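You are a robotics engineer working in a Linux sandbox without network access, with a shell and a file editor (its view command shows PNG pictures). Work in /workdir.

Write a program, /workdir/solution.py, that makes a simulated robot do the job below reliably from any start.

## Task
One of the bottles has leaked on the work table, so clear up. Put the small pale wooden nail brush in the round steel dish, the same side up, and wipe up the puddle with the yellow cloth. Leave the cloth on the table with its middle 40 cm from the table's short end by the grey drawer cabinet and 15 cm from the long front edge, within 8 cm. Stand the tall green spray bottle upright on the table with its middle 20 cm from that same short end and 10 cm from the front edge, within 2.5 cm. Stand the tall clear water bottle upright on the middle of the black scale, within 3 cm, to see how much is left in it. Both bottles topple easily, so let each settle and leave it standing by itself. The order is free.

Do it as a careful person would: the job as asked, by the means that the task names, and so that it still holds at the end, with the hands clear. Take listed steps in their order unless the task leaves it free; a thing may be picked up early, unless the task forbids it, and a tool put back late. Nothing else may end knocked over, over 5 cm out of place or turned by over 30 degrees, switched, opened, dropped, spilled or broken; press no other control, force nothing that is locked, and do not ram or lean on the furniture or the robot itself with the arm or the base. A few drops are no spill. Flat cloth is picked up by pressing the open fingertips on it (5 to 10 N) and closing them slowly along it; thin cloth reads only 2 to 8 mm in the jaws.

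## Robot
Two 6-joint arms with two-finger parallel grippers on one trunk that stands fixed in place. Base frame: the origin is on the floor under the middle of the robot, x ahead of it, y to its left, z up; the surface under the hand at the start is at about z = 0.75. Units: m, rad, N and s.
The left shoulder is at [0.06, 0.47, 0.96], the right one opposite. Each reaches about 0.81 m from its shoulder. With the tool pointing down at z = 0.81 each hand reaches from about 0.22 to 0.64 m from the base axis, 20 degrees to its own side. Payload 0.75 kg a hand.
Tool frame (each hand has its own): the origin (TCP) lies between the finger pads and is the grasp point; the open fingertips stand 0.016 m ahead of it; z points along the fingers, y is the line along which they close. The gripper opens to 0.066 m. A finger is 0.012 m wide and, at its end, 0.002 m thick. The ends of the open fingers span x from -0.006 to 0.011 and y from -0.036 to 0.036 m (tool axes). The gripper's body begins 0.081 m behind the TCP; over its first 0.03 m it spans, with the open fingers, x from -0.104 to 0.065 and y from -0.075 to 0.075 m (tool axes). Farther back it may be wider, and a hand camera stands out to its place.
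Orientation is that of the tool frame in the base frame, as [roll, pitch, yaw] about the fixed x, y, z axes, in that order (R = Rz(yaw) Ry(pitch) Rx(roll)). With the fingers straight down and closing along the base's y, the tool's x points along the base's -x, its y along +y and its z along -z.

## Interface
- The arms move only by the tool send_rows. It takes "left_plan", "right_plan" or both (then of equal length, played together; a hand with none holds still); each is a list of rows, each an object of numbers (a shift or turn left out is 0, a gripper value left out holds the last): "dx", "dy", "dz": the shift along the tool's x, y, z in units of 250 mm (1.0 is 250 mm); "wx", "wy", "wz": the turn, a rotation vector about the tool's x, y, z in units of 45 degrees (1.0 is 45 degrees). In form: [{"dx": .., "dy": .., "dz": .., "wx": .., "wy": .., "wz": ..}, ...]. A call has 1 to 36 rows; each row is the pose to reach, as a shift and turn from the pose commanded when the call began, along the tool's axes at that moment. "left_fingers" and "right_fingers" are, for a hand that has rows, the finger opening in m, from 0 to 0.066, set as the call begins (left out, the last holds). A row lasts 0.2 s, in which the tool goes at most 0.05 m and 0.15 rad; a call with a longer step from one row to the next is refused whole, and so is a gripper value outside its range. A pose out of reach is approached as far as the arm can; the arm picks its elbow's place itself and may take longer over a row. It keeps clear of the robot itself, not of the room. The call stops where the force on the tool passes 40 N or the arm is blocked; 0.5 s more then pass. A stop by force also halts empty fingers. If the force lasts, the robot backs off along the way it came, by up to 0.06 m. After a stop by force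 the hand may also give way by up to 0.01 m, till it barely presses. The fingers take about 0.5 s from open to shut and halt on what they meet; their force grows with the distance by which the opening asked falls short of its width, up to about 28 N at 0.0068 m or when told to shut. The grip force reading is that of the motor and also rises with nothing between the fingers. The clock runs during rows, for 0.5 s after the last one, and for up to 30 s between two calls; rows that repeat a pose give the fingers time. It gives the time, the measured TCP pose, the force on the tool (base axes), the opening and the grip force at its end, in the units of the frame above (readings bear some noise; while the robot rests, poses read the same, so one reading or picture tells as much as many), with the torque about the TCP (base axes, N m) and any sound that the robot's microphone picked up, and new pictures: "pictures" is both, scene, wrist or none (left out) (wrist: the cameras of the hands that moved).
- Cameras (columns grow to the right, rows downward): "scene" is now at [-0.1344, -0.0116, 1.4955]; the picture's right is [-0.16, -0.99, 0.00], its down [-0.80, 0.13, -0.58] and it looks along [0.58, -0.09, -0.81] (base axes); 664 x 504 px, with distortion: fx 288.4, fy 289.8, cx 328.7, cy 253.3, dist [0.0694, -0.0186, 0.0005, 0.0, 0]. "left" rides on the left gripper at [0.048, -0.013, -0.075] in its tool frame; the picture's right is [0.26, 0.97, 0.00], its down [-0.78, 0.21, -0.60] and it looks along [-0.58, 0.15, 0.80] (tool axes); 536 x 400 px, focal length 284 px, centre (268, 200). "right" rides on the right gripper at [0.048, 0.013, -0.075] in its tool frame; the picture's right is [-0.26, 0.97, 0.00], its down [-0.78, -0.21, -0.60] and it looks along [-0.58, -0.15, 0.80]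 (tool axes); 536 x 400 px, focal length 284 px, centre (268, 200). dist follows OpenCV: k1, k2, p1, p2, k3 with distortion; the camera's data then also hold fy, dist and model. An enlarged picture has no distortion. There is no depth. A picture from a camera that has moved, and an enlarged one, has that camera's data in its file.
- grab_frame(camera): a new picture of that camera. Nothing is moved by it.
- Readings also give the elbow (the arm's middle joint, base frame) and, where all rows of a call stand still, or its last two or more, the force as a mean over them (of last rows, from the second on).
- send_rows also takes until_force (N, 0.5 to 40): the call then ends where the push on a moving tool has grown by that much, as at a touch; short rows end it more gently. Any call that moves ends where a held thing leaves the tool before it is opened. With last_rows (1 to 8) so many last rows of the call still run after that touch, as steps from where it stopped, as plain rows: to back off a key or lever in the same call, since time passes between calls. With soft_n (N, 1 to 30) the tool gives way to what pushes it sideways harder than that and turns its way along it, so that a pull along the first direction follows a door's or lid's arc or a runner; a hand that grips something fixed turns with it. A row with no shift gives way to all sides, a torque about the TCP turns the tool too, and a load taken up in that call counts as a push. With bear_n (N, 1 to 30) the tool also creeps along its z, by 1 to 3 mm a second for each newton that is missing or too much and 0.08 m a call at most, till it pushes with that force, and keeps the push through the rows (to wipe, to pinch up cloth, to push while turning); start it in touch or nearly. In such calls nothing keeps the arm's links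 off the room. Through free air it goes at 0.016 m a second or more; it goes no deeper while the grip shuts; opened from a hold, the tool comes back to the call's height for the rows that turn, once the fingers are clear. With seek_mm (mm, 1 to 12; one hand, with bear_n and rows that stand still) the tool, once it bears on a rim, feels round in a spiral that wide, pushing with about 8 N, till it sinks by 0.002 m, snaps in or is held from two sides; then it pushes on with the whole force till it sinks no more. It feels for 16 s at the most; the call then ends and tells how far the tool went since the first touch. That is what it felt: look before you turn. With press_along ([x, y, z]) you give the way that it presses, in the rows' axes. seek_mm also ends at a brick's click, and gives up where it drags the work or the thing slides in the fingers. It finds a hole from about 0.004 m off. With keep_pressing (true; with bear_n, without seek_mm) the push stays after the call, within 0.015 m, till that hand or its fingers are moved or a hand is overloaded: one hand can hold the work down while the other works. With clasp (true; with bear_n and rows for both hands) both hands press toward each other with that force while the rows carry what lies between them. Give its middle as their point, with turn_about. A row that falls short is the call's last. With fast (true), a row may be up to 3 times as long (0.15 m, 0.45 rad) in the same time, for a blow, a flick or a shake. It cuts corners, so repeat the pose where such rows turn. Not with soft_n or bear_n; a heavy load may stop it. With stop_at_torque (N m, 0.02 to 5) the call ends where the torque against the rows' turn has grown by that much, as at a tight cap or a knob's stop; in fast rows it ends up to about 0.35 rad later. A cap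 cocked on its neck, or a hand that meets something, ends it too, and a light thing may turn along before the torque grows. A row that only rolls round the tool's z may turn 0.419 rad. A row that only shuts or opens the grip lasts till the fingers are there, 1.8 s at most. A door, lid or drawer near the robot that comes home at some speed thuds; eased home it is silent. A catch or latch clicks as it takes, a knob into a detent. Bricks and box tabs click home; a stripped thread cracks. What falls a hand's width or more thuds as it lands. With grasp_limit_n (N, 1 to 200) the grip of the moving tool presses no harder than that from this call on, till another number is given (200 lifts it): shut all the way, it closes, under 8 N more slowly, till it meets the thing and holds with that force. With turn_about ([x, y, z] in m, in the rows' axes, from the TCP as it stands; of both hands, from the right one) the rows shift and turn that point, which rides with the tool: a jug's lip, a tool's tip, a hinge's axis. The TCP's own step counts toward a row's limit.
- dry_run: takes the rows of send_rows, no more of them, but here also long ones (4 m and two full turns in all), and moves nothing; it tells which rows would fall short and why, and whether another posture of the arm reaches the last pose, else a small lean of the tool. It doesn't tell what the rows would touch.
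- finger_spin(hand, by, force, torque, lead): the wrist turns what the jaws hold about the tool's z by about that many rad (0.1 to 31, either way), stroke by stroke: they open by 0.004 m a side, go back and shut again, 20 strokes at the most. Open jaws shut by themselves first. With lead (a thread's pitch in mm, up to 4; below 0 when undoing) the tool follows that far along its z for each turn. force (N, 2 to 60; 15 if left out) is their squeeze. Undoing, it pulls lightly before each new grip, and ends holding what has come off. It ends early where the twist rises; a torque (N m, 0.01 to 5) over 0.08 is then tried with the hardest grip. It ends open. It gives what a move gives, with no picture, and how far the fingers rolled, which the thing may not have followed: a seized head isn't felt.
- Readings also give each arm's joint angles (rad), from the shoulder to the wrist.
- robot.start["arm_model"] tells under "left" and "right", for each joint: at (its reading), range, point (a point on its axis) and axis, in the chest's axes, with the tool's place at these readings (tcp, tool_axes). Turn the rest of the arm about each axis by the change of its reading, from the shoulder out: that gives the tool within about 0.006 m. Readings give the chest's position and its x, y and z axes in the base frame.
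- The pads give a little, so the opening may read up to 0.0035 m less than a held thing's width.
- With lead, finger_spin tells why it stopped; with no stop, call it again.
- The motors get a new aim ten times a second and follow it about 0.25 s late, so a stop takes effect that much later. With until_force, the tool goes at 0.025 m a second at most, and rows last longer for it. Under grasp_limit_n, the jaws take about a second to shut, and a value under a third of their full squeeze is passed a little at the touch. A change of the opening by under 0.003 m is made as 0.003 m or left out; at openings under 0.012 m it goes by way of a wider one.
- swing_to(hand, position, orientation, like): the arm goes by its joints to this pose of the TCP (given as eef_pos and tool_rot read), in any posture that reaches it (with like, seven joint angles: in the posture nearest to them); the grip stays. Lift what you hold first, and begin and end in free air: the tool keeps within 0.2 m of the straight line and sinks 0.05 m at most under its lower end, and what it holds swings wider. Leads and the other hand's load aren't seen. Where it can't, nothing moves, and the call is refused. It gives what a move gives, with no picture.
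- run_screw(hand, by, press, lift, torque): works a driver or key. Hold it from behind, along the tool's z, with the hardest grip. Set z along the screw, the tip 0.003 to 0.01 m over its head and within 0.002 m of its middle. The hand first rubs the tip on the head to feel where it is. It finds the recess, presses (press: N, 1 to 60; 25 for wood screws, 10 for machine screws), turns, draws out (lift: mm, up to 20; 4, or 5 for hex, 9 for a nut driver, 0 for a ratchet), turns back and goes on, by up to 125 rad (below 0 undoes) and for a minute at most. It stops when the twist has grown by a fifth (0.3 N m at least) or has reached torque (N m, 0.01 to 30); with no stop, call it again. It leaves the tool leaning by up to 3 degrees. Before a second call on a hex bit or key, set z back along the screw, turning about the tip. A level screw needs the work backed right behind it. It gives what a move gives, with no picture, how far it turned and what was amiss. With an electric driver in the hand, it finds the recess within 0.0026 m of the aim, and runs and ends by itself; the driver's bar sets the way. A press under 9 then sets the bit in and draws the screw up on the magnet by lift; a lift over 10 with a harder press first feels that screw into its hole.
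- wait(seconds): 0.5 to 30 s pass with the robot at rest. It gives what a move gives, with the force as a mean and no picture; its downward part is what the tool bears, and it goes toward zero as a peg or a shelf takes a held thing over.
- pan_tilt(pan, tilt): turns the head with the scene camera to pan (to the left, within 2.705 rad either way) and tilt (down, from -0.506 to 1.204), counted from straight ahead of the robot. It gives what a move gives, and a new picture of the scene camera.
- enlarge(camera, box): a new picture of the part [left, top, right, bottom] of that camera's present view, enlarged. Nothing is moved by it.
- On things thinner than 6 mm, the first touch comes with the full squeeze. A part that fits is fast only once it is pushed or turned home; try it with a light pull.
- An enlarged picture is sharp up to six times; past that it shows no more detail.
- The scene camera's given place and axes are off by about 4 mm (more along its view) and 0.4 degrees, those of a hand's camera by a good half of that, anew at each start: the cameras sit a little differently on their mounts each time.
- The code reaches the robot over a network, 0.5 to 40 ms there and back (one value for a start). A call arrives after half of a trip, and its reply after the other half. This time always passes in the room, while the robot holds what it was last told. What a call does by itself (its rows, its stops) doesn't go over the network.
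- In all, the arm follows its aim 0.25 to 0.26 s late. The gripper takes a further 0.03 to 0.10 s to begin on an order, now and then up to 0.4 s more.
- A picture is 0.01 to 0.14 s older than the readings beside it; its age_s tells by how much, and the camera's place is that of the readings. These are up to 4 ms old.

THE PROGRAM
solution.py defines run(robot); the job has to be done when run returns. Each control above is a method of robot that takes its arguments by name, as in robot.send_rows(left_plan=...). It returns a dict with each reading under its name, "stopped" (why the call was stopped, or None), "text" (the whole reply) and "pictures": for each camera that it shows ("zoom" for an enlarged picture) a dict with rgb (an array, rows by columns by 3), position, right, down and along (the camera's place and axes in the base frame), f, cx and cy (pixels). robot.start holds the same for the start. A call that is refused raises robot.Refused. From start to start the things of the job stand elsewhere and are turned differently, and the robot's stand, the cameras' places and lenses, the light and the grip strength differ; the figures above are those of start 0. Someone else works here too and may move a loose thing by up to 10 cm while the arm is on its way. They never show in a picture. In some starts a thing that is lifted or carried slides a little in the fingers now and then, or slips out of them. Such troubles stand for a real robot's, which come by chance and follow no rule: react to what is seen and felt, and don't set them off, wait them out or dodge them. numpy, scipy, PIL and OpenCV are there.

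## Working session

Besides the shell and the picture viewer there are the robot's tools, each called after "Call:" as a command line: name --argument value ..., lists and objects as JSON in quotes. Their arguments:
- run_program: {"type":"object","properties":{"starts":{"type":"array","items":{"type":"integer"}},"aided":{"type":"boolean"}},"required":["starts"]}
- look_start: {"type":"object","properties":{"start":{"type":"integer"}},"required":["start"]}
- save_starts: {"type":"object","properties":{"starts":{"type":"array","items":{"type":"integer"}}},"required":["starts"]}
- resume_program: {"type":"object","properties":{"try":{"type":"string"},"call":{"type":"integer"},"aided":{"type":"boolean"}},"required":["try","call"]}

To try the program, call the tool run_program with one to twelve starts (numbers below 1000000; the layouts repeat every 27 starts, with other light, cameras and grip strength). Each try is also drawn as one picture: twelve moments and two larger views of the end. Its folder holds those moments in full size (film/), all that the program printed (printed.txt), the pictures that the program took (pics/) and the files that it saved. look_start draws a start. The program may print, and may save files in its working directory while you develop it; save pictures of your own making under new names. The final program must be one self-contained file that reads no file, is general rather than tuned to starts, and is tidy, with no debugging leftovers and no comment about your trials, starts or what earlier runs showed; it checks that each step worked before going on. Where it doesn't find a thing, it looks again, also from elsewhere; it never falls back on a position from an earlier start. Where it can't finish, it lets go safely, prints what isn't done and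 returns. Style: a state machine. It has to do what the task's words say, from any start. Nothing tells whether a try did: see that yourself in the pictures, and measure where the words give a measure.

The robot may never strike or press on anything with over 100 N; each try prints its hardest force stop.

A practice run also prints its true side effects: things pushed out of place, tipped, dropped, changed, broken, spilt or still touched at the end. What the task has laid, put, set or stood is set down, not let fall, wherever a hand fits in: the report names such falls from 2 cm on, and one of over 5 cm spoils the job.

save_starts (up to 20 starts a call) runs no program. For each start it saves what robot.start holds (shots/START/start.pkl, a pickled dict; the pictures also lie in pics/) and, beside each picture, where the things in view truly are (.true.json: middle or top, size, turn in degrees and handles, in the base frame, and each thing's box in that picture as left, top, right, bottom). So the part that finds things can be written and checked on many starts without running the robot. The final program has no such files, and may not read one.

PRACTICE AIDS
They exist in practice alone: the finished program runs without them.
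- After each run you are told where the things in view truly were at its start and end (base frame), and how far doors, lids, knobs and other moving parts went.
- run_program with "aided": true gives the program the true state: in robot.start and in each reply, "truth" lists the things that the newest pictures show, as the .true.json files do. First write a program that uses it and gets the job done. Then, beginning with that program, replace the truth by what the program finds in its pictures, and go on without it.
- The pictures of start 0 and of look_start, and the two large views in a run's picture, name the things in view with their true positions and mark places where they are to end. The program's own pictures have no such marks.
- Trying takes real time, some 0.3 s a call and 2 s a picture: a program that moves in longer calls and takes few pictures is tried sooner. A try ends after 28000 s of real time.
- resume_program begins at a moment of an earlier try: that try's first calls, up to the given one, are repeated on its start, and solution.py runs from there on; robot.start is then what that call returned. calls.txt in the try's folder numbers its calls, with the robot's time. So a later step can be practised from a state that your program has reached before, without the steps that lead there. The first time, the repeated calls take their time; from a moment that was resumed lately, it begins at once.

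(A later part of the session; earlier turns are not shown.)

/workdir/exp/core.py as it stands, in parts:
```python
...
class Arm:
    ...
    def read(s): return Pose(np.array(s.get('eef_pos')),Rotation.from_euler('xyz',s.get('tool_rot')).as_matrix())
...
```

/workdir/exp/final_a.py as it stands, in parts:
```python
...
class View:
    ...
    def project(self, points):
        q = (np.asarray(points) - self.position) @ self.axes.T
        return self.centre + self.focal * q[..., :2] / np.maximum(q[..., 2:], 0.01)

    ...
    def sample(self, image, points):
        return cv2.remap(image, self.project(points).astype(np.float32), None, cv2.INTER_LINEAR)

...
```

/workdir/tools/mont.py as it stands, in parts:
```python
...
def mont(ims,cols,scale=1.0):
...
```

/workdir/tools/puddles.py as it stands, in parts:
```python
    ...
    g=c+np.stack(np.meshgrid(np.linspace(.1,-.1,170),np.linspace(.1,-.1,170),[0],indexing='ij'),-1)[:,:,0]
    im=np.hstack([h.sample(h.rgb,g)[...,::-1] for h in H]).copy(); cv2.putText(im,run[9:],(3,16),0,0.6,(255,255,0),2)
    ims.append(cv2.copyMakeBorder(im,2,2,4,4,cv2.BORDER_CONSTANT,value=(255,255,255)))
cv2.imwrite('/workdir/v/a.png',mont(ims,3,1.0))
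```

Call:
run_program --starts '[1000,1001,1002,1003,1004,1005,1006]'

```text
start 1000: the program ran to its end; ended at 340 s after 336 calls; force stops 0; side effects: none; picture: runs/026_start1000/film.png
truly, at the start (base frame, m): soot brush middle [0.473, 0.116, 0.767], turned 73.0 degrees; dish top [0.646, 0.428, 0.764], turned 74.0 degrees; yellow wiping cloth middle [0.648, 0.228, 0.751], its own corners [[0.559, 0.321, 0.751], [0.554, 0.144, 0.752], [0.731, 0.137, 0.751], [0.737, 0.314, 0.751]], 100% lying open; surface cleaner middle [0.34, -0.049, 0.862], turned 0.0 degrees; water bottle middle [0.44, -0.08, 0.856], turned -90.0 degrees; kitchen scale pan top [0.428, -0.24, 0.768], turned -90.0 degrees; surface cleaner trigger middle [0.309, -0.049, 0.93], turned to -0.0 degrees (shut 0.0, open 20.0); lid middle [0.44, -0.08, 0.96], turned -90.0 degrees; kitchen scale middle [0.41, -0.24, 0.759], turned -90.0 degrees; steel parts dish middle [0.646, 0.428, 0.771], turned 74.0 degrees; aluminium block middle [0.572, 0.025, 0.76], turned -101.0 degrees; steel tag middle [0.577, -0.067, 0.755], turned -99.0 degrees; steel tag middle [0.577, -0.133, 0.755], turned -84.0 degrees; kitchen scale tare button middle [0.324, -0.295, 0.769], slid to -0.0 (shut 0.0, open 0.002); aluminium block middle [0.584, 0.093, 0.76], turned -63.0 degrees; brass disc middle [0.627, -0.057, 0.755], turned -90.0 degrees
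truly, at the end (base frame, m): soot brush middle [0.64, 0.425, 0.781], turned 143.0 degrees; dish top [0.647, 0.428, 0.764], turned 74.0 degrees; yellow wiping cloth middle [0.433, 0.123, 0.761], its own corners [[0.447, 0.144, 0.756], [0.406, 0.152, 0.751], [0.469, 0.153, 0.751], [0.445, 0.119, 0.751]], 19% lying open; work table front strip top [0.4, -0.04, 0.75], turned -90.0 degrees; surface cleaner middle [0.376, 0.32, 0.862], turned 1.0 degrees; water bottle middle [0.42, -0.244, 0.874], turned -142.0 degrees; surface cleaner trigger middle [0.346, 0.32, 0.93], turned to -0.0 degrees (shut 0.0, open 20.0); lid middle [0.42, -0.244, 0.978], turned -142.0 degrees; tray side clamp middle [0.441, -0.635, 0.976], slid to 0.0 (shut 0.0, open 0.064); kitchen scale tare button middle [0.324, -0.295, 0.769], slid to -0.0 (shut 0.0, open 0.002); kitchen scale middle [0.41, -0.24, 0.759], turned -90.0 degrees; laptop tray middle [0.482, -0.838, 0.985], turned to -0.0 degrees (shut 0.0, open 40.0)
truly, parts that move: surface cleaner trigger turns from 0 (shut) to 20 (open) degrees: -0 at the start, -0 to -0 on the way, -0 at the end; kitchen scale tare button slides from 0 (shut) to 2 (open) mm: -0 at the start, -0 to -0 on the way, -0 at the end; tray side clamp slides from 0 (shut) to 64 (open) mm: 0 at the start, 0 to 0 on the way, 0 at the end; laptop tray turns from 0 (shut) to 40 (open) degrees: -0 at the start, -0 to -0 on the way, -0 at the end; bath start button slides from 0 (shut) to 2 (open) mm: -0 at the start, -0 to -0 on the way, -0 at the end; bath lid turns from 0 (shut) to 100 (open) degrees: -0 at the start, -0 to -0 on the way, -0 at the end
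approach: the brush is no longer where it was
pinch: the cloth is not in the fingers
The job is done.

start 1001: the program ran to its end; ended at 364 s after 373 calls; force stops 0; side effects: none; picture: runs/026_start1001/film.png
truly, at the start (base frame, m): soot brush middle [0.442, 0.144, 0.767], turned 45.0 degrees; dish top [0.613, 0.396, 0.764], turned 34.0 degrees; yellow wiping cloth middle [0.648, 0.178, 0.751], its own corners [[0.559, 0.271, 0.751], [0.554, 0.094, 0.752], [0.731, 0.087, 0.751], [0.737, 0.264, 0.751]], 100% lying open; work table front strip top [0.4, -0.09, 0.75], turned -90.0 degrees; surface cleaner middle [0.439, -0.058, 0.862], turned 0.0 degrees; water bottle middle [0.44, -0.13, 0.856], turned -90.0 degrees; kitchen scale pan top [0.428, -0.29, 0.768], turned -90.0 degrees; surface cleaner trigger middle [0.409, -0.058, 0.93], turned to -0.0 degrees (shut 0.0, open 20.0); lid middle [0.44, -0.13, 0.96], turned -90.0 degrees; kitchen scale middle [0.41, -0.29, 0.759], turned -90.0 degrees; aluminium block middle [0.572, -0.025, 0.76], turned -101.0 degrees; steel tag middle [0.577, -0.117, 0.755], turned -99.0 degrees; kitchen scale tare button middle [0.324, -0.345, 0.769], slid to -0.0 (shut 0.0, open 0.002); aluminium block middle [0.584, 0.043, 0.76], turned -63.0 degrees; brass disc middle [0.627, -0.107, 0.755], turned -90.0 degrees; steel tag middle [0.577, -0.249, 0.755], turned -73.0 degrees
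truly, at the end (base frame, m): soot brush middle [0.616, 0.392, 0.781], turned 26.0 degrees; dish top [0.613, 0.396, 0.764], turned 34.0 degrees; yellow wiping cloth middle [0.439, 0.098, 0.762], its own corners [[0.371, 0.081, 0.751], [0.411, 0.109, 0.752], [0.422, 0.039, 0.751], [0.407, 0.119, 0.752]], 26% lying open; work table front strip top [0.4, -0.09, 0.75], turned -90.0 degrees; surface cleaner middle [0.38, 0.27, 0.862], turned 106.0 degrees; water bottle middle [0.428, -0.29, 0.874], turned -107.0 degrees; kitchen scale pan top [0.428, -0.29, 0.768], turned -90.0 degrees; lid middle [0.428, -0.29, 0.978], turned -107.0 degrees; surface cleaner trigger middle [0.388, 0.241, 0.93], turned to -0.0 degrees (shut 0.0, open 20.0); tray side clamp middle [0.44, -0.685, 0.976], slid to 0.0 (shut 0.0, open 0.064); kitchen scale tare button middle [0.324, -0.345, 0.769], slid to -0.0 (shut 0.0, open 0.002); kitchen scale middle [0.41, -0.29, 0.759], turned -90.0 degrees
truly, parts that move: surface cleaner trigger turns from 0 (shut) to 20 (open) degrees: -0 at the start, -0 to -0 on the way, -0 at the end; kitchen scale tare button slides from 0 (shut) to 2 (open) mm: -0 at the start, -0 to -0 on the way, -0 at the end; tray side clamp slides from 0 (shut) to 64 (open) mm: 0 at the start, 0 to 0 on the way, 0 at the end; bath start button slides from 0 (shut) to 2 (open) mm: -0 at the start, -0 to -0 on the way, -0 at the end; bath lid turns from 0 (shut) to 100 (open) degrees: -0 at the start, -0 to -0 on the way, -0 at the end
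carry: the spray bottle has slid in the fingers
The job is done.

start 1002: the program ran to its end; ended at 360 s after 374 calls; force stops 0; side effects: none; picture: runs/026_start1002/film.png
truly, at the start (base frame, m): soot brush middle [0.425, 0.109, 0.767], turned 48.0 degrees; dish top [0.64, 0.318, 0.764], turned 3.0 degrees; yellow wiping cloth middle [0.598, 0.128, 0.751], its own corners [[0.509, 0.221, 0.751], [0.504, 0.044, 0.752], [0.681, 0.037, 0.751], [0.687, 0.214, 0.751]], 100% lying open; work table front strip top [0.35, -0.14, 0.75], turned -90.0 degrees; surface cleaner middle [0.28, -0.148, 0.862], turned 0.0 degrees; water bottle middle [0.39, -0.18, 0.856], turned -90.0 degrees; kitchen scale pan top [0.378, -0.34, 0.768], turned -90.0 degrees; lid middle [0.39, -0.18, 0.96], turned -90.0 degrees; surface cleaner trigger middle [0.25, -0.148, 0.93], turned to -0.0 degrees (shut 0.0, open 20.0); aluminium block middle [0.522, -0.075, 0.76], turned -101.0 degrees; steel tag middle [0.527, -0.167, 0.755], turned -99.0 degrees; aluminium block middle [0.534, -0.007, 0.76], turned -63.0 degrees; kitchen scale middle [0.36, -0.34, 0.759], turned -90.0 degrees; steel tag middle [0.527, -0.233, 0.755], turned -84.0 degrees; brass disc middle [0.577, -0.157, 0.755], turned -90.0 degrees; steel tag middle [0.527, -0.299, 0.755], turned -73.0 degrees
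truly, at the end (base frame, m): soot brush middle [0.644, 0.313, 0.781], turned -5.0 degrees; dish top [0.64, 0.318, 0.764], turned 3.0 degrees; yellow wiping cloth middle [0.378, 0.046, 0.763], its own corners [[0.346, 0.074, 0.756], [0.329, 0.028, 0.751], [0.354, -0.003, 0.751], [0.369, 0.08, 0.752]], 24% lying open; work table front strip top [0.35, -0.14, 0.75], turned -90.0 degrees; surface cleaner middle [0.329, 0.224, 0.862], turned 100.0 degrees; water bottle middle [0.372, -0.343, 0.874], turned -90.0 degrees; kitchen scale pan top [0.378, -0.34, 0.768], turned -90.0 degrees; lid middle [0.372, -0.343, 0.978], turned -90.0 degrees; surface cleaner trigger middle [0.334, 0.194, 0.93], turned to -0.0 degrees (shut 0.0, open 20.0); tray side clamp middle [0.39, -0.735, 0.976], slid to 0.0 (shut 0.0, open 0.064); kitchen scale tare button middle [0.274, -0.395, 0.769], slid to -0.0 (shut 0.0, open 0.002); kitchen scale middle [0.36, -0.34, 0.759], turned -90.0 degrees
truly, parts that move: surface cleaner trigger turns from 0 (shut) to 20 (open) degrees: -0 at the start, -0 to -0 on the way, -0 at the end; kitchen scale tare button slides from 0 (shut) to 2 (open) mm: -0 at the start, -0 to -0 on the way, -0 at the end; tray side clamp slides from 0 (shut) to 64 (open) mm: 0 at the start, 0 to 0 on the way, 0 at the end; bath start button slides from 0 (shut) to 2 (open) mm: -0 at the start, -0 to -0 on the way, -0 at the end; bath lid turns from 0 (shut) to 100 (open) degrees: -0 at the start, -0 to -0 on the way, -0 at the end
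pinch: the cloth is not in the fingers
The job is done.

start 1003: the program ran to its end; ended at 329 s after 336 calls; force stops 0; side effects: none; picture: runs/026_start1003/film.png
truly, at the start (base frame, m): soot brush middle [0.31, 0.183, 0.767], turned -151.0 degrees; dish top [0.499, 0.377, 0.764], turned -155.0 degrees; yellow wiping cloth middle [0.598, 0.178, 0.751], its own corners [[0.509, 0.271, 0.751], [0.504, 0.094, 0.752], [0.681, 0.087, 0.751], [0.687, 0.264, 0.751]], 100% lying open; work table front strip top [0.35, -0.09, 0.75], turned -90.0 degrees; surface cleaner middle [0.419, -0.051, 0.862], turned 0.0 degrees; water bottle middle [0.39, -0.13, 0.856], turned -90.0 degrees; kitchen scale pan top [0.378, -0.29, 0.768], turned -90.0 degrees; lid middle [0.39, -0.13, 0.96], turned -90.0 degrees; surface cleaner trigger middle [0.389, -0.051, 0.93], turned to -0.0 degrees (shut 0.0, open 20.0); kitchen scale middle [0.36, -0.29, 0.759], turned -90.0 degrees; steel tag middle [0.527, -0.117, 0.755], turned -99.0 degrees; aluminium block middle [0.522, -0.025, 0.76], turned -101.0 degrees; steel tag middle [0.527, -0.183, 0.755], turned -84.0 degrees; steel parts dish middle [0.499, 0.377, 0.771], turned -155.0 degrees; kitchen scale tare button middle [0.274, -0.345, 0.769], slid to -0.0 (shut 0.0, open 0.002); steel tag middle [0.527, -0.249, 0.755], turned -73.0 degrees
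truly, at the end (base frame, m): soot brush middle [0.508, 0.38, 0.781], turned -152.0 degrees; dish top [0.499, 0.377, 0.764], turned -155.0 degrees; yellow wiping cloth middle [0.355, 0.066, 0.761], its own corners [[0.303, 0.042, 0.751], [0.323, 0.044, 0.751], [0.401, 0.021, 0.751], [0.346, 0.119, 0.757]], 36% lying open; work table front strip top [0.35, -0.09, 0.75], turned -90.0 degrees; surface cleaner middle [0.322, 0.275, 0.862], turned 107.0 degrees; water bottle middle [0.374, -0.29, 0.874], turned -90.0 degrees; lid middle [0.374, -0.29, 0.978], turned -90.0 degrees; surface cleaner trigger middle [0.331, 0.245, 0.93], turned to -0.0 degrees (shut 0.0, open 20.0); tray side clamp middle [0.39, -0.685, 0.976], slid to 0.0 (shut 0.0, open 0.064); kitchen scale tare button middle [0.274, -0.345, 0.769], slid to -0.0 (shut 0.0, open 0.002); steel parts dish middle [0.499, 0.377, 0.771], turned -155.0 degrees; kitchen scale middle [0.36, -0.29, 0.759], turned -90.0 degrees
truly, parts that move: surface cleaner trigger turns from 0 (shut) to 20 (open) degrees: -0 at the start, -0 to -0 on the way, -0 at the end; kitchen scale tare button slides from 0 (shut) to 2 (open) mm: -0 at the start, -0 to -0 on the way, -0 at the end; tray side clamp slides from 0 (shut) to 64 (open) mm: 0 at the start, 0 to 0 on the way, 0 at the end; bath start button slides from 0 (shut) to 2 (open) mm: -0 at the start, -0 to -0 on the way, -0 at the end; bath lid turns from 0 (shut) to 100 (open) degrees: -0 at the start, -0 to -0 on the way, -0 at the end
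The job is done.

start 1004: the program ran to its end; ended at 285 s after 298 calls; force stops 0; side effects: none; picture: runs/026_start1004/film.png
truly, at the start (base frame, m): soot brush middle [0.45, 0.133, 0.767], turned 112.0 degrees; dish top [0.553, 0.432, 0.764], turned 142.0 degrees; yellow wiping cloth middle [0.648, 0.228, 0.751], its own corners [[0.559, 0.321, 0.751], [0.554, 0.144, 0.752], [0.731, 0.137, 0.751], [0.737, 0.314, 0.751]], 100% lying open; work table front strip top [0.4, -0.04, 0.75], turned -90.0 degrees; surface cleaner middle [0.331, 0.01, 0.862], turned 0.0 degrees; water bottle middle [0.44, -0.08, 0.856], turned -90.0 degrees; kitchen scale pan top [0.428, -0.24, 0.768], turned -90.0 degrees; surface cleaner trigger middle [0.3, 0.01, 0.93], turned to -0.0 degrees (shut 0.0, open 20.0); lid middle [0.44, -0.08, 0.96], turned -90.0 degrees; kitchen scale middle [0.41, -0.24, 0.759], turned -90.0 degrees; kitchen scale tare button middle [0.324, -0.295, 0.769], slid to -0.0 (shut 0.0, open 0.002); aluminium block middle [0.572, 0.025, 0.76], turned -101.0 degrees; steel tag middle [0.577, -0.067, 0.755], turned -99.0 degrees; steel tag middle [0.577, -0.133, 0.755], turned -84.0 degrees; aluminium block middle [0.584, 0.093, 0.76], turned -63.0 degrees; steel tag middle [0.577, -0.199, 0.755], turned -73.0 degrees
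truly, at the end (base frame, m): soot brush middle [0.555, 0.429, 0.781], turned 131.0 degrees; dish top [0.553, 0.432, 0.764], turned 142.0 degrees; yellow wiping cloth middle [0.404, 0.118, 0.761], its own corners [[0.44, 0.14, 0.757], [0.398, 0.147, 0.752], [0.417, 0.154, 0.751], [0.444, 0.105, 0.752]], 20% lying open; work table front strip top [0.4, -0.04, 0.75], turned -90.0 degrees; surface cleaner middle [0.381, 0.319, 0.862], turned 1.0 degrees; water bottle middle [0.423, -0.243, 0.874], turned -90.0 degrees; surface cleaner trigger middle [0.351, 0.318, 0.93], turned to -0.0 degrees (shut 0.0, open 20.0); lid middle [0.423, -0.243, 0.978], turned -90.0 degrees; tray side clamp middle [0.441, -0.635, 0.976], slid to 0.0 (shut 0.0, open 0.064); kitchen scale tare button middle [0.324, -0.295, 0.769], slid to -0.0 (shut 0.0, open 0.002); steel parts dish middle [0.553, 0.432, 0.771], turned 142.0 degrees; kitchen scale middle [0.41, -0.24, 0.759], turned -90.0 degrees
truly, parts that move: surface cleaner trigger turns from 0 (shut) to 20 (open) degrees: -0 at the start, -0 to -0 on the way, -0 at the end; kitchen scale tare button slides from 0 (shut) to 2 (open) mm: -0 at the start, -0 to -0 on the way, -0 at the end; laptop tray turns from 0 (shut) to 40 (open) degrees: -0 at the start, -0 to -0 on the way, -0 at the end; tray side clamp slides from 0 (shut) to 64 (open) mm: 0 at the start, 0 to 0 on the way, 0 at the end; bath start button slides from 0 (shut) to 2 (open) mm: -0 at the start, -0 to -0 on the way, -0 at the end; bath lid turns from 0 (shut) to 100 (open) degrees: -0 at the start, -0 to -0 on the way, -0 at the end
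The job is done.

start 1005: the program ran to its end; ended at 295 s after 303 calls; force stops 0; side effects: none; picture: runs/026_start1005/film.png
truly, at the start (base frame, m): soot brush middle [0.3, 0.287, 0.767], turned -143.0 degrees; dish top [0.507, 0.452, 0.764], turned -76.0 degrees; yellow wiping cloth middle [0.598, 0.228, 0.751], its own corners [[0.509, 0.321, 0.751], [0.504, 0.144, 0.752], [0.681, 0.137, 0.751], [0.687, 0.314, 0.751]], 100% lying open; work table front strip top [0.35, -0.04, 0.75], turned -90.0 degrees; surface cleaner middle [0.428, 0.091, 0.862], turned 0.0 degrees; water bottle middle [0.39, -0.08, 0.856], turned -90.0 degrees; kitchen scale pan top [0.378, -0.24, 0.768], turned -90.0 degrees; lid middle [0.39, -0.08, 0.96], turned -90.0 degrees; surface cleaner trigger middle [0.397, 0.091, 0.93], turned to -0.0 degrees (shut 0.0, open 20.0); steel parts dish middle [0.507, 0.452, 0.771], turned -76.0 degrees; steel tag middle [0.527, -0.067, 0.755], turned -99.0 degrees; aluminium block middle [0.522, 0.025, 0.76], turned -101.0 degrees; kitchen scale middle [0.36, -0.24, 0.759], turned -90.0 degrees; steel tag middle [0.527, -0.133, 0.755], turned -84.0 degrees; brass disc middle [0.577, -0.057, 0.755], turned -90.0 degrees; aluminium block middle [0.534, 0.093, 0.76], turned -63.0 degrees
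truly, at the end (base frame, m): soot brush middle [0.516, 0.452, 0.781], turned -141.0 degrees; dish top [0.507, 0.452, 0.764], turned -76.0 degrees; yellow wiping cloth middle [0.355, 0.102, 0.761], its own corners [[0.367, 0.126, 0.751], [0.275, 0.082, 0.754], [0.408, 0.085, 0.751], [0.344, 0.097, 0.756]], 31% lying open; work table front strip top [0.35, -0.04, 0.75], turned -90.0 degrees; surface cleaner middle [0.321, 0.319, 0.862], turned 0.0 degrees; water bottle middle [0.375, -0.242, 0.874], turned -91.0 degrees; surface cleaner trigger middle [0.291, 0.319, 0.93], turned to -0.0 degrees (shut 0.0, open 20.0); lid middle [0.375, -0.242, 0.978], turned -91.0 degrees; tray side clamp middle [0.39, -0.635, 0.976], slid to 0.0 (shut 0.0, open 0.064); kitchen scale tare button middle [0.274, -0.295, 0.769], slid to -0.0 (shut 0.0, open 0.002); steel parts dish middle [0.507, 0.452, 0.771], turned -76.0 degrees; kitchen scale middle [0.36, -0.24, 0.759], turned -90.0 degrees; laptop tray middle [0.432, -0.838, 0.985], turned to -0.0 degrees (shut 0.0, open 40.0)
truly, parts that move: surface cleaner trigger turns from 0 (shut) to 20 (open) degrees: -0 at the start, -0 to -0 on the way, -0 at the end; kitchen scale tare button slides from 0 (shut) to 2 (open) mm: -0 at the start, -0 to -0 on the way, -0 at the end; tray side clamp slides from 0 (shut) to 64 (open) mm: 0 at the start, 0 to 0 on the way, 0 at the end; laptop tray turns from 0 (shut) to 40 (open) degrees: -0 at the start, -0 to -0 on the way, -0 at the end; bath start button slides from 0 (shut) to 2 (open) mm: -0 at the start, -0 to -0 on the way, -0 at the end; bath lid turns from 0 (shut) to 100 (open) degrees: -0 at the start, -0 to -0 on the way, -0 at the end
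approach: the brush is no longer where it was
The job is done.

start 1006: the program ran to its end; ended at 268 s after 275 calls; force stops 0; side effects: none; picture: runs/026_start1006/film.png
truly, at the start (base frame, m): soot brush middle [0.346, 0.21, 0.767], turned 85.0 degrees; dish top [0.568, 0.386, 0.764], turned -79.0 degrees; yellow wiping cloth middle [0.598, 0.178, 0.751], its own corners [[0.509, 0.271, 0.751], [0.504, 0.094, 0.752], [0.681, 0.087, 0.751], [0.687, 0.264, 0.751]], 100% lying open; work table front strip top [0.35, -0.09, 0.75], turned -90.0 degrees; surface cleaner middle [0.402, 0.033, 0.862], turned 0.0 degrees; water bottle middle [0.39, -0.13, 0.856], turned -90.0 degrees; kitchen scale pan top [0.378, -0.29, 0.768], turned -90.0 degrees; lid middle [0.39, -0.13, 0.96], turned -90.0 degrees; surface cleaner trigger middle [0.371, 0.033, 0.93], turned to -0.0 degrees (shut 0.0, open 20.0); aluminium block middle [0.534, 0.043, 0.76], turned -63.0 degrees; steel parts dish middle [0.568, 0.386, 0.771], turned -79.0 degrees; aluminium block middle [0.522, -0.025, 0.76], turned -101.0 degrees; kitchen scale middle [0.36, -0.29, 0.759], turned -90.0 degrees; steel tag middle [0.527, -0.117, 0.755], turned -99.0 degrees; steel tag middle [0.527, -0.183, 0.755], turned -84.0 degrees; kitchen scale tare button middle [0.274, -0.345, 0.769], slid to -0.0 (shut 0.0, open 0.002)
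truly, at the end (base frame, m): soot brush middle [0.57, 0.386, 0.781], turned 120.0 degrees; dish top [0.568, 0.386, 0.764], turned -79.0 degrees; yellow wiping cloth middle [0.376, 0.108, 0.764], its own corners [[0.322, 0.086, 0.751], [0.352, 0.111, 0.756], [0.402, 0.048, 0.754], [0.365, 0.157, 0.751]], 26% lying open; work table front strip top [0.35, -0.09, 0.75], turned -90.0 degrees; surface cleaner middle [0.322, 0.274, 0.862], turned 0.0 degrees; water bottle middle [0.373, -0.289, 0.874], turned -90.0 degrees; lid middle [0.373, -0.289, 0.978], turned -90.0 degrees; surface cleaner trigger middle [0.291, 0.274, 0.93], turned to -0.0 degrees (shut 0.0, open 20.0); tray side clamp middle [0.39, -0.685, 0.976], slid to 0.0 (shut 0.0, open 0.064); kitchen scale tare button middle [0.274, -0.345, 0.769], slid to -0.0 (shut 0.0, open 0.002); kitchen scale middle [0.36, -0.29, 0.759], turned -90.0 degrees; steel parts dish middle [0.568, 0.386, 0.771], turned -79.0 degrees
truly, parts that move: surface cleaner trigger turns from 0 (shut) to 20 (open) degrees: -0 at the start, -0 to -0 on the way, -0 at the end; kitchen scale tare button slides from 0 (shut) to 2 (open) mm: -0 at the start, -0 to -0 on the way, -0 at the end; tray side clamp slides from 0 (shut) to 64 (open) mm: 0 at the start, 0 to 0 on the way, 0 at the end; bath start button slides from 0 (shut) to 2 (open) mm: -0 at the start, -0 to -0 on the way, -0 at the end; bath lid turns from 0 (shut) to 100 (open) degrees: -0 at the start, -0 to -0 on the way, -0 at the end
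The job is done.
```

```bash
cd /workdir && cat > exp/final_results.txt <<'E'
# unaided, final build md5 246a8baf; mm from goal: spray water cloth brush(from dish middle); notes
1000 6 9 13 8 brush moved by someone, one missed cloth pinch
1001 10 0 34 5 spray slid once
1002 10 7 27 6 one missed cloth pinch
1003 5 4 16 9
1004 11 6 16 4
1005 1 4 23 9 brush moved by someone
1006 4 5 38 2
E
python - <<'E'
s=open('/workdir/tools/puddles.py').read()
s=s.replace("    im=np.hstack([h.sample(h.rgb,g)[...,::-1] for h in H]).copy();","    e=H[2]; x0,y0=e.project(c+[0.42,0.47,0.]).astype(int); x1,y1=e.project(c+[-0.06,-0.44,0.]).astype(int); x0=max(e.project(c+[0.05,0.5,0.]).astype(int)[0],0)\n    end=cv2.resize(e.rgb[max(y0-25,0):y1,x0:x1,::-1],(430,170),interpolation=cv2.INTER_AREA)\n    im=np.hstack([h.sample(h.rgb,g)[...,::-1] for h in H[:2]]+[end]).copy();").replace("mont(ims,3,1.0)","mont(ims,2,1.0)")
open('/workdir/tools/ends.py','w').write(s)
E
python tools/ends.py 026
```

```text
(no output)
```

View /workdir/v/a.png

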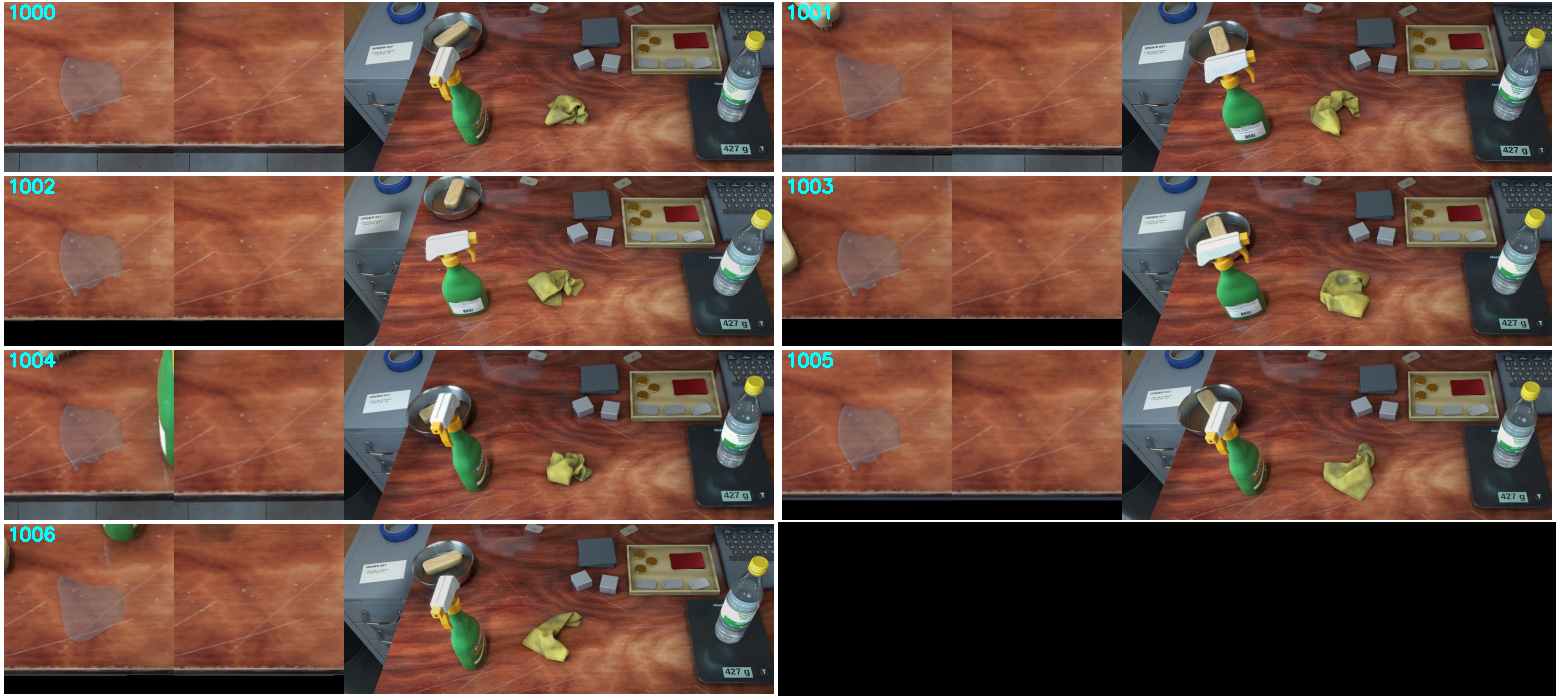

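Call:
run_program --starts '[1007,1008,1009,1010,1011,1012,1013]'

```text
start 1007: the program ran to its end; ended at 335 s after 345 calls; force stops 0; side effects: none; picture: runs/027_start1007/film.png
truly, at the start (base frame, m): soot brush middle [0.282, 0.138, 0.767], turned 33.0 degrees; dish top [0.552, 0.336, 0.764], turned 139.0 degrees; yellow wiping cloth middle [0.598, 0.128, 0.751], its own corners [[0.509, 0.221, 0.751], [0.504, 0.044, 0.752], [0.681, 0.037, 0.751], [0.687, 0.214, 0.751]], 100% lying open; work table front strip top [0.35, -0.14, 0.75], turned -90.0 degrees; surface cleaner middle [0.289, -0.129, 0.862], turned 0.0 degrees; water bottle middle [0.39, -0.18, 0.856], turned -90.0 degrees; kitchen scale pan top [0.378, -0.34, 0.768], turned -90.0 degrees; lid middle [0.39, -0.18, 0.96], turned -90.0 degrees; surface cleaner trigger middle [0.259, -0.129, 0.93], turned to -0.0 degrees (shut 0.0, open 20.0); aluminium block middle [0.522, -0.075, 0.76], turned -101.0 degrees; steel tag middle [0.527, -0.167, 0.755], turned -99.0 degrees; aluminium block middle [0.534, -0.007, 0.76], turned -63.0 degrees; kitchen scale middle [0.36, -0.34, 0.759], turned -90.0 degrees; steel tag middle [0.527, -0.233, 0.755], turned -84.0 degrees; brass disc middle [0.577, -0.157, 0.755], turned -90.0 degrees; steel tag middle [0.527, -0.299, 0.755], turned -73.0 degrees
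truly, at the end (base frame, m): soot brush middle [0.55, 0.339, 0.781], turned 32.0 degrees; dish top [0.552, 0.336, 0.764], turned 139.0 degrees; yellow wiping cloth middle [0.363, 0.033, 0.762], its own corners [[0.309, 0.029, 0.753], [0.336, -0.016, 0.763], [0.462, 0.008, 0.751], [0.339, 0.061, 0.751]], 31% lying open; work table front strip top [0.35, -0.14, 0.75], turned -90.0 degrees; surface cleaner middle [0.321, 0.219, 0.862], turned 101.0 degrees; water bottle middle [0.369, -0.346, 0.874], turned -90.0 degrees; kitchen scale pan top [0.378, -0.34, 0.768], turned -90.0 degrees; lid middle [0.369, -0.346, 0.978], turned -90.0 degrees; tray side clamp middle [0.39, -0.735, 0.976], slid to 0.0 (shut 0.0, open 0.064); surface cleaner trigger middle [0.327, 0.189, 0.93], turned to -0.0 degrees (shut 0.0, open 20.0); kitchen scale tare button middle [0.274, -0.395, 0.769], slid to -0.0 (shut 0.0, open 0.002); kitchen scale middle [0.36, -0.34, 0.759], turned -90.0 degrees; steel parts dish middle [0.552, 0.336, 0.771], turned 139.0 degrees
truly, parts that move: surface cleaner trigger turns from 0 (shut) to 20 (open) degrees: -0 at the start, -0 to -0 on the way, -0 at the end; kitchen scale tare button slides from 0 (shut) to 2 (open) mm: -0 at the start, -0 to -0 on the way, -0 at the end; tray side clamp slides from 0 (shut) to 64 (open) mm: 0 at the start, 0 to 0 on the way, 0 at the end; bath start button slides from 0 (shut) to 2 (open) mm: -0 at the start, -0 to -0 on the way, -0 at the end; bath lid turns from 0 (shut) to 100 (open) degrees: -0 at the start, -0 to -0 on the way, -0 at the end
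The job is done.

start 1008: the program ran to its end; ended at 351 s after 321 calls; force stops 0; side effects: none; picture: runs/027_start1008/film.png
truly, at the start (base frame, m): soot brush middle [0.355, 0.178, 0.767], turned 147.0 degrees; dish top [0.544, 0.39, 0.764], turned 68.0 degrees; yellow wiping cloth middle [0.598, 0.178, 0.751], its own corners [[0.509, 0.271, 0.751], [0.504, 0.094, 0.752], [0.681, 0.087, 0.751], [0.687, 0.264, 0.751]], 100% lying open; work table front strip top [0.35, -0.09, 0.75], turned -90.0 degrees; surface cleaner middle [0.341, -0.02, 0.862], turned 0.0 degrees; water bottle middle [0.39, -0.13, 0.856], turned -90.0 degrees; kitchen scale pan top [0.378, -0.29, 0.768], turned -90.0 degrees; lid middle [0.39, -0.13, 0.96], turned -90.0 degrees; surface cleaner trigger middle [0.31, -0.02, 0.93], turned to -0.0 degrees (shut 0.0, open 20.0); steel parts dish middle [0.544, 0.39, 0.771], turned 68.0 degrees; aluminium block middle [0.522, -0.025, 0.76], turned -101.0 degrees; steel tag middle [0.527, -0.117, 0.755], turned -99.0 degrees; aluminium block middle [0.534, 0.043, 0.76], turned -63.0 degrees; steel tag middle [0.527, -0.183, 0.755], turned -84.0 degrees; kitchen scale middle [0.36, -0.29, 0.759], turned -90.0 degrees; brass disc middle [0.577, -0.107, 0.755], turned -90.0 degrees
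truly, at the end (base frame, m): soot brush middle [0.546, 0.386, 0.781], turned 147.0 degrees; yellow wiping cloth middle [0.358, 0.072, 0.762], its own corners [[0.325, 0.134, 0.758], [0.307, 0.08, 0.751], [0.417, 0.033, 0.752], [0.365, 0.118, 0.751]], 29% lying open; work table front strip top [0.35, -0.09, 0.75], turned -90.0 degrees; surface cleaner middle [0.325, 0.271, 0.862], turned 1.0 degrees; water bottle middle [0.377, -0.292, 0.874], turned -90.0 degrees; kitchen scale pan top [0.378, -0.29, 0.768], turned -90.0 degrees; lid middle [0.377, -0.292, 0.978], turned -90.0 degrees; surface cleaner trigger middle [0.294, 0.271, 0.93], turned to -0.0 degrees (shut 0.0, open 20.0); tray side clamp middle [0.391, -0.685, 0.976], slid to 0.0 (shut 0.0, open 0.064); kitchen scale tare button middle [0.274, -0.345, 0.769], slid to -0.0 (shut 0.0, open 0.002); kitchen scale middle [0.36, -0.29, 0.759], turned -90.0 degrees; steel parts dish middle [0.544, 0.39, 0.771], turned 68.0 degrees
truly, parts that move: surface cleaner trigger turns from 0 (shut) to 20 (open) degrees: -0 at the start, -0 to -0 on the way, -0 at the end; tray side clamp slides from 0 (shut) to 64 (open) mm: 0 at the start, 0 to 0 on the way, 0 at the end; kitchen scale tare button slides from 0 (shut) to 2 (open) mm: -0 at the start, -0 to -0 on the way, -0 at the end; bath start button slides from 0 (shut) to 2 (open) mm: -0 at the start, -0 to -0 on the way, -0 at the end; bath lid turns from 0 (shut) to 100 (open) degrees: -0 at the start, -0 to -0 on the way, -0 at the end
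pinch: the cloth is not in the fingers
The job is done.

start 1009: the program ran to its end; ended at 301 s after 312 calls; force stops 0; side effects: none; picture: runs/027_start1009/film.png
truly, at the start (base frame, m): soot brush middle [0.418, 0.231, 0.767], turned 43.0 degrees; dish top [0.671, 0.377, 0.764], turned -144.0 degrees; yellow wiping cloth middle [0.648, 0.178, 0.751], its own corners [[0.559, 0.271, 0.751], [0.554, 0.094, 0.752], [0.731, 0.087, 0.751], [0.737, 0.264, 0.751]], 100% lying open; work table front strip top [0.4, -0.09, 0.75], turned -90.0 degrees; surface cleaner middle [0.358, -0.03, 0.862], turned 0.0 degrees; water bottle middle [0.44, -0.13, 0.856], turned -90.0 degrees; kitchen scale pan top [0.428, -0.29, 0.768], turned -90.0 degrees; surface cleaner trigger middle [0.327, -0.03, 0.93], turned to -0.0 degrees (shut 0.0, open 20.0); lid middle [0.44, -0.13, 0.96], turned -90.0 degrees; kitchen scale middle [0.41, -0.29, 0.759], turned -90.0 degrees; kitchen scale tare button middle [0.324, -0.345, 0.769], slid to -0.0 (shut 0.0, open 0.002); aluminium block middle [0.572, -0.025, 0.76], turned -101.0 degrees; aluminium block middle [0.584, 0.043, 0.76], turned -63.0 degrees; steel tag middle [0.577, -0.117, 0.755], turned -99.0 degrees; steel tag middle [0.577, -0.183, 0.755], turned -84.0 degrees
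truly, at the end (base frame, m): soot brush middle [0.683, 0.375, 0.781], turned 8.0 degrees; dish top [0.671, 0.377, 0.764], turned -144.0 degrees; yellow wiping cloth middle [0.445, 0.069, 0.764], its own corners [[0.383, 0.11, 0.751], [0.445, 0.06, 0.755], [0.446, 0.038, 0.751], [0.48, 0.086, 0.752]], 30% lying open; work table front strip top [0.4, -0.09, 0.75], turned -90.0 degrees; surface cleaner middle [0.373, 0.275, 0.862], turned 0.0 degrees; water bottle middle [0.421, -0.291, 0.874], turned -90.0 degrees; lid middle [0.421, -0.291, 0.978], turned -90.0 degrees; surface cleaner trigger middle [0.342, 0.274, 0.93], turned to -0.0 degrees (shut 0.0, open 20.0); tray side clamp middle [0.441, -0.685, 0.976], slid to 0.0 (shut 0.0, open 0.064); kitchen scale tare button middle [0.324, -0.345, 0.769], slid to -0.0 (shut 0.0, open 0.002); kitchen scale middle [0.41, -0.29, 0.759], turned -90.0 degrees
truly, parts that move: surface cleaner trigger turns from 0 (shut) to 20 (open) degrees: -0 at the start, -0 to -0 on the way, -0 at the end; kitchen scale tare button slides from 0 (shut) to 2 (open) mm: -0 at the start, -0 to -0 on the way, -0 at the end; tray side clamp slides from 0 (shut) to 64 (open) mm: 0 at the start, 0 to 0 on the way, 0 at the end; bath start button slides from 0 (shut) to 2 (open) mm: -0 at the start, -0 to -0 on the way, -0 at the end; bath lid turns from 0 (shut) to 100 (open) degrees: -0 at the start, -0 to -0 on the way, -0 at the end
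pinch: the cloth is not in the fingers
The job is done.

start 1010: the program ran to its end; ended at 292 s after 282 calls; force stops 0; side effects: none; picture: runs/027_start1010/film.png
truly, at the start (base frame, m): soot brush middle [0.343, 0.275, 0.767], turned -169.0 degrees; dish top [0.483, 0.389, 0.764], turned -93.0 degrees; yellow wiping cloth middle [0.598, 0.178, 0.751], its own corners [[0.509, 0.271, 0.751], [0.504, 0.094, 0.752], [0.681, 0.087, 0.751], [0.687, 0.264, 0.751]], 100% lying open; work table front strip top [0.35, -0.09, 0.75], turned -90.0 degrees; surface cleaner middle [0.341, -0.03, 0.862], turned 0.0 degrees; water bottle middle [0.39, -0.13, 0.856], turned -90.0 degrees; kitchen scale pan top [0.378, -0.29, 0.768], turned -90.0 degrees; surface cleaner trigger middle [0.311, -0.03, 0.93], turned to -0.0 degrees (shut 0.0, open 20.0); lid middle [0.39, -0.13, 0.96], turned -90.0 degrees; steel parts dish middle [0.483, 0.389, 0.771], turned -93.0 degrees; aluminium block middle [0.534, 0.043, 0.76], turned -63.0 degrees; kitchen scale middle [0.36, -0.29, 0.759], turned -90.0 degrees; aluminium block middle [0.522, -0.025, 0.76], turned -101.0 degrees; steel tag middle [0.527, -0.117, 0.755], turned -99.0 degrees; kitchen scale tare button middle [0.274, -0.345, 0.769], slid to -0.0 (shut 0.0, open 0.002); steel tag middle [0.527, -0.183, 0.755], turned -84.0 degrees
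truly, at the end (base frame, m): soot brush middle [0.492, 0.382, 0.781], turned -168.0 degrees; dish top [0.483, 0.389, 0.764], turned -93.0 degrees; yellow wiping cloth middle [0.364, 0.106, 0.765], its own corners [[0.301, 0.064, 0.751], [0.361, 0.08, 0.752], [0.41, 0.067, 0.758], [0.367, 0.15, 0.754]], 23% lying open; work table front strip top [0.35, -0.09, 0.75], turned -90.0 degrees; surface cleaner middle [0.326, 0.269, 0.862], turned 1.0 degrees; water bottle middle [0.377, -0.3, 0.874], turned -91.0 degrees; kitchen scale pan top [0.378, -0.29, 0.768], turned -90.0 degrees; lid middle [0.377, -0.3, 0.978], turned -91.0 degrees; surface cleaner trigger middle [0.295, 0.268, 0.93], turned to -0.0 degrees (shut 0.0, open 20.0); tray side clamp middle [0.39, -0.685, 0.976], slid to 0.0 (shut 0.0, open 0.064); kitchen scale tare button middle [0.274, -0.345, 0.769], slid to -0.0 (shut 0.0, open 0.002); steel parts dish middle [0.483, 0.389, 0.771], turned -93.0 degrees; kitchen scale middle [0.36, -0.29, 0.759], turned -90.0 degrees
truly, parts that move: surface cleaner trigger turns from 0 (shut) to 20 (open) degrees: -0 at the start, -0 to -0 on the way, -0 at the end; kitchen scale tare button slides from 0 (shut) to 2 (open) mm: -0 at the start, -0 to -0 on the way, -0 at the end; tray side clamp slides from 0 (shut) to 64 (open) mm: 0 at the start, 0 to 0 on the way, 0 at the end; bath start button slides from 0 (shut) to 2 (open) mm: -0 at the start, -0 to -0 on the way, -0 at the end; bath lid turns from 0 (shut) to 100 (open) degrees: -0 at the start, -0 to -0 on the way, -0 at the end
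The job is done.

start 1011: the program ran to its end; ended at 385 s after 342 calls; force stops 0; side effects: none; picture: runs/027_start1011/film.png
truly, at the start (base frame, m): soot brush middle [0.445, 0.26, 0.767], turned 170.0 degrees; dish top [0.422, 0.407, 0.764], turned -179.0 degrees; yellow wiping cloth middle [0.598, 0.178, 0.751], its own corners [[0.509, 0.271, 0.751], [0.504, 0.094, 0.752], [0.681, 0.087, 0.751], [0.687, 0.264, 0.751]], 100% lying open; work table front strip top [0.35, -0.09, 0.75], turned -90.0 degrees; surface cleaner middle [0.415, -0.045, 0.862], turned 0.0 degrees; water bottle middle [0.39, -0.13, 0.856], turned -90.0 degrees; kitchen scale pan top [0.378, -0.29, 0.768], turned -90.0 degrees; lid middle [0.39, -0.13, 0.96], turned -90.0 degrees; surface cleaner trigger middle [0.384, -0.045, 0.93], turned to -0.0 degrees (shut 0.0, open 20.0); aluminium block middle [0.522, -0.025, 0.76], turned -101.0 degrees; steel tag middle [0.527, -0.117, 0.755], turned -99.0 degrees; kitchen scale middle [0.36, -0.29, 0.759], turned -90.0 degrees; steel tag middle [0.527, -0.183, 0.755], turned -84.0 degrees; steel parts dish middle [0.422, 0.407, 0.771], turned -179.0 degrees; aluminium block middle [0.534, 0.043, 0.76], turned -63.0 degrees; brass disc middle [0.577, -0.107, 0.755], turned -90.0 degrees
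truly, at the end (base frame, m): soot brush middle [0.427, 0.41, 0.781], turned 168.0 degrees; dish top [0.422, 0.407, 0.764], turned -179.0 degrees; yellow wiping cloth middle [0.363, 0.095, 0.761], its own corners [[0.314, 0.174, 0.751], [0.326, 0.098, 0.757], [0.356, 0.033, 0.751], [0.387, 0.127, 0.752]], 36% lying open; work table front strip top [0.35, -0.09, 0.75], turned -90.0 degrees; surface cleaner middle [0.324, 0.274, 0.862], turned 104.0 degrees; water bottle middle [0.375, -0.294, 0.874], turned -90.0 degrees; kitchen scale pan top [0.378, -0.29, 0.768], turned -90.0 degrees; lid middle [0.375, -0.294, 0.978], turned -90.0 degrees; surface cleaner trigger middle [0.331, 0.244, 0.93], turned to -0.0 degrees (shut 0.0, open 20.0); tray side clamp middle [0.391, -0.685, 0.976], slid to 0.0 (shut 0.0, open 0.064); kitchen scale tare button middle [0.274, -0.345, 0.769], slid to -0.0 (shut 0.0, open 0.002); steel parts dish middle [0.422, 0.407, 0.771], turned -179.0 degrees; kitchen scale middle [0.36, -0.29, 0.759], turned -90.0 degrees
truly, parts that move: surface cleaner trigger turns from 0 (shut) to 20 (open) degrees: -0 at the start, -0 to -0 on the way, -0 at the end; kitchen scale tare button slides from 0 (shut) to 2 (open) mm: -0 at the start, -0 to -0 on the way, -0 at the end; tray side clamp slides from 0 (shut) to 64 (open) mm: 0 at the start, 0 to 0 on the way, 0 at the end; bath start button slides from 0 (shut) to 2 (open) mm: -0 at the start, -0 to -0 on the way, -0 at the end; bath lid turns from 0 (shut) to 100 (open) degrees: -0 at the start, -0 to -0 on the way, -0 at the end
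The job is done.

start 1012: the program ran to its end; ended at 296 s after 310 calls; force stops 0; side effects: none; picture: runs/027_start1012/film.png
truly, at the start (base frame, m): soot brush middle [0.493, 0.151, 0.767], turned 132.0 degrees; dish top [0.545, 0.401, 0.764], turned -89.0 degrees; yellow wiping cloth middle [0.648, 0.228, 0.751], its own corners [[0.559, 0.321, 0.751], [0.554, 0.144, 0.752], [0.731, 0.137, 0.751], [0.737, 0.314, 0.751]], 100% lying open; work table front strip top [0.4, -0.04, 0.75], turned -90.0 degrees; surface cleaner middle [0.481, 0.041, 0.862], turned 0.0 degrees; water bottle middle [0.44, -0.08, 0.856], turned -90.0 degrees; kitchen scale pan top [0.428, -0.24, 0.768], turned -90.0 degrees; lid middle [0.44, -0.08, 0.96], turned -90.0 degrees; surface cleaner trigger middle [0.45, 0.041, 0.93], turned to -0.0 degrees (shut 0.0, open 20.0); kitchen scale middle [0.41, -0.24, 0.759], turned -90.0 degrees; kitchen scale tare button middle [0.324, -0.295, 0.769], slid to -0.0 (shut 0.0, open 0.002); steel tag middle [0.577, -0.067, 0.755], turned -99.0 degrees; steel tag middle [0.577, -0.133, 0.755], turned -84.0 degrees; aluminium block middle [0.572, 0.025, 0.76], turned -101.0 degrees; steel tag middle [0.577, -0.199, 0.755], turned -73.0 degrees; steel parts dish middle [0.545, 0.401, 0.771], turned -89.0 degrees
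truly, at the end (base frame, m): soot brush middle [0.545, 0.402, 0.781], turned 133.0 degrees; dish top [0.545, 0.401, 0.764], turned -89.0 degrees; yellow wiping cloth middle [0.425, 0.134, 0.761], its own corners [[0.442, 0.166, 0.751], [0.4, 0.169, 0.751], [0.42, 0.101, 0.753], [0.444, 0.122, 0.751]], 24% lying open; work table front strip top [0.4, -0.04, 0.75], turned -90.0 degrees; surface cleaner middle [0.373, 0.323, 0.862], turned 0.0 degrees; water bottle middle [0.421, -0.25, 0.874], turned -90.0 degrees; kitchen scale pan top [0.428, -0.24, 0.768], turned -90.0 degrees; surface cleaner trigger middle [0.343, 0.323, 0.93], turned to -0.0 degrees (shut 0.0, open 20.0); lid middle [0.421, -0.25, 0.978], turned -90.0 degrees; tray side clamp middle [0.441, -0.635, 0.976], slid to 0.0 (shut 0.0, open 0.064); kitchen scale tare button middle [0.324, -0.295, 0.769], slid to -0.0 (shut 0.0, open 0.002); steel parts dish middle [0.545, 0.401, 0.771], turned -89.0 degrees; kitchen scale middle [0.41, -0.24, 0.759], turned -90.0 degrees; laptop tray middle [0.482, -0.838, 0.985], turned to -0.0 degrees (shut 0.0, open 40.0)
truly, parts that move: surface cleaner trigger turns from 0 (shut) to 20 (open) degrees: -0 at the start, -0 to -0 on the way, -0 at the end; kitchen scale tare button slides from 0 (shut) to 2 (open) mm: -0 at the start, -0 to -0 on the way, -0 at the end; laptop tray turns from 0 (shut) to 40 (open) degrees: -0 at the start, -0 to -0 on the way, -0 at the end; tray side clamp slides from 0 (shut) to 64 (open) mm: 0 at the start, 0 to 0 on the way, 0 at the end; bath start button slides from 0 (shut) to 2 (open) mm: -0 at the start, -0 to -0 on the way, -0 at the end; bath lid turns from 0 (shut) to 100 (open) degrees: -0 at the start, -0 to -0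 on the way, -0 at the end
The job is done.

start 1013: the program ran to its end; ended at 315 s after 313 calls; force stops 0; side effects: none; picture: runs/027_start1013/film.png
truly, at the start (base frame, m): soot brush middle [0.462, 0.277, 0.767], turned -154.0 degrees; dish top [0.629, 0.429, 0.764], turned 59.0 degrees; yellow wiping cloth middle [0.648, 0.228, 0.751], its own corners [[0.559, 0.321, 0.751], [0.554, 0.144, 0.752], [0.731, 0.137, 0.751], [0.737, 0.314, 0.751]], 100% lying open; work table front strip top [0.4, -0.04, 0.75], turned -90.0 degrees; surface cleaner middle [0.421, 0.011, 0.862], turned 0.0 degrees; water bottle middle [0.44, -0.08, 0.856], turned -90.0 degrees; kitchen scale pan top [0.428, -0.24, 0.768], turned -90.0 degrees; surface cleaner trigger middle [0.39, 0.011, 0.93], turned to -0.0 degrees (shut 0.0, open 20.0); lid middle [0.44, -0.08, 0.96], turned -90.0 degrees; kitchen scale middle [0.41, -0.24, 0.759], turned -90.0 degrees; steel tag middle [0.577, -0.067, 0.755], turned -99.0 degrees; steel tag middle [0.577, -0.133, 0.755], turned -84.0 degrees; aluminium block middle [0.584, 0.093, 0.76], turned -63.0 degrees; kitchen scale tare button middle [0.324, -0.295, 0.769], slid to -0.0 (shut 0.0, open 0.002); brass disc middle [0.627, -0.057, 0.755], turned -90.0 degrees; steel tag middle [0.577, -0.199, 0.755], turned -73.0 degrees
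truly, at the end (base frame, m): soot brush middle [0.624, 0.428, 0.781], turned -151.0 degrees; dish top [0.629, 0.429, 0.764], turned 59.0 degrees; yellow wiping cloth middle [0.401, 0.122, 0.762], its own corners [[0.447, 0.179, 0.761], [0.35, 0.174, 0.751], [0.417, 0.154, 0.751], [0.427, 0.087, 0.751]], 30% lying open; work table front strip top [0.4, -0.04, 0.75], turned -90.0 degrees; surface cleaner middle [0.382, 0.315, 0.862], turned 0.0 degrees; water bottle middle [0.427, -0.239, 0.874], turned -90.0 degrees; kitchen scale pan top [0.428, -0.24, 0.768], turned -90.0 degrees; surface cleaner trigger middle [0.351, 0.315, 0.93], turned to -0.0 degrees (shut 0.0, open 20.0); tray side clamp middle [0.44, -0.635, 0.976], slid to 0.0 (shut 0.0, open 0.064); lid middle [0.427, -0.239, 0.978], turned -90.0 degrees; kitchen scale tare button middle [0.324, -0.295, 0.769], slid to -0.0 (shut 0.0, open 0.002); kitchen scale middle [0.41, -0.24, 0.759], turned -90.0 degrees; laptop tray middle [0.482, -0.838, 0.985], turned to -0.0 degrees (shut 0.0, open 40.0)
truly, parts that move: surface cleaner trigger turns from 0 (shut) to 20 (open) degrees: -0 at the start, -0 to -0 on the way, -0 at the end; kitchen scale tare button slides from 0 (shut) to 2 (open) mm: -0 at the start, -0 to -0 on the way, -0 at the end; tray side clamp slides from 0 (shut) to 64 (open) mm: 0 at the start, 0 to 0 on the way, 0 at the end; laptop tray turns from 0 (shut) to 40 (open) degrees: -0 at the start, -0 to -0 on the way, -0 at the end; bath start button slides from 0 (shut) to 2 (open) mm: -0 at the start, -0 to -0 on the way, -0 at the end; bath lid turns from 0 (shut) to 100 (open) degrees: -0 at the start, -0 to -0 on the way, -0 at the end
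approach: the brush is no longer where it was
The job is done.
```

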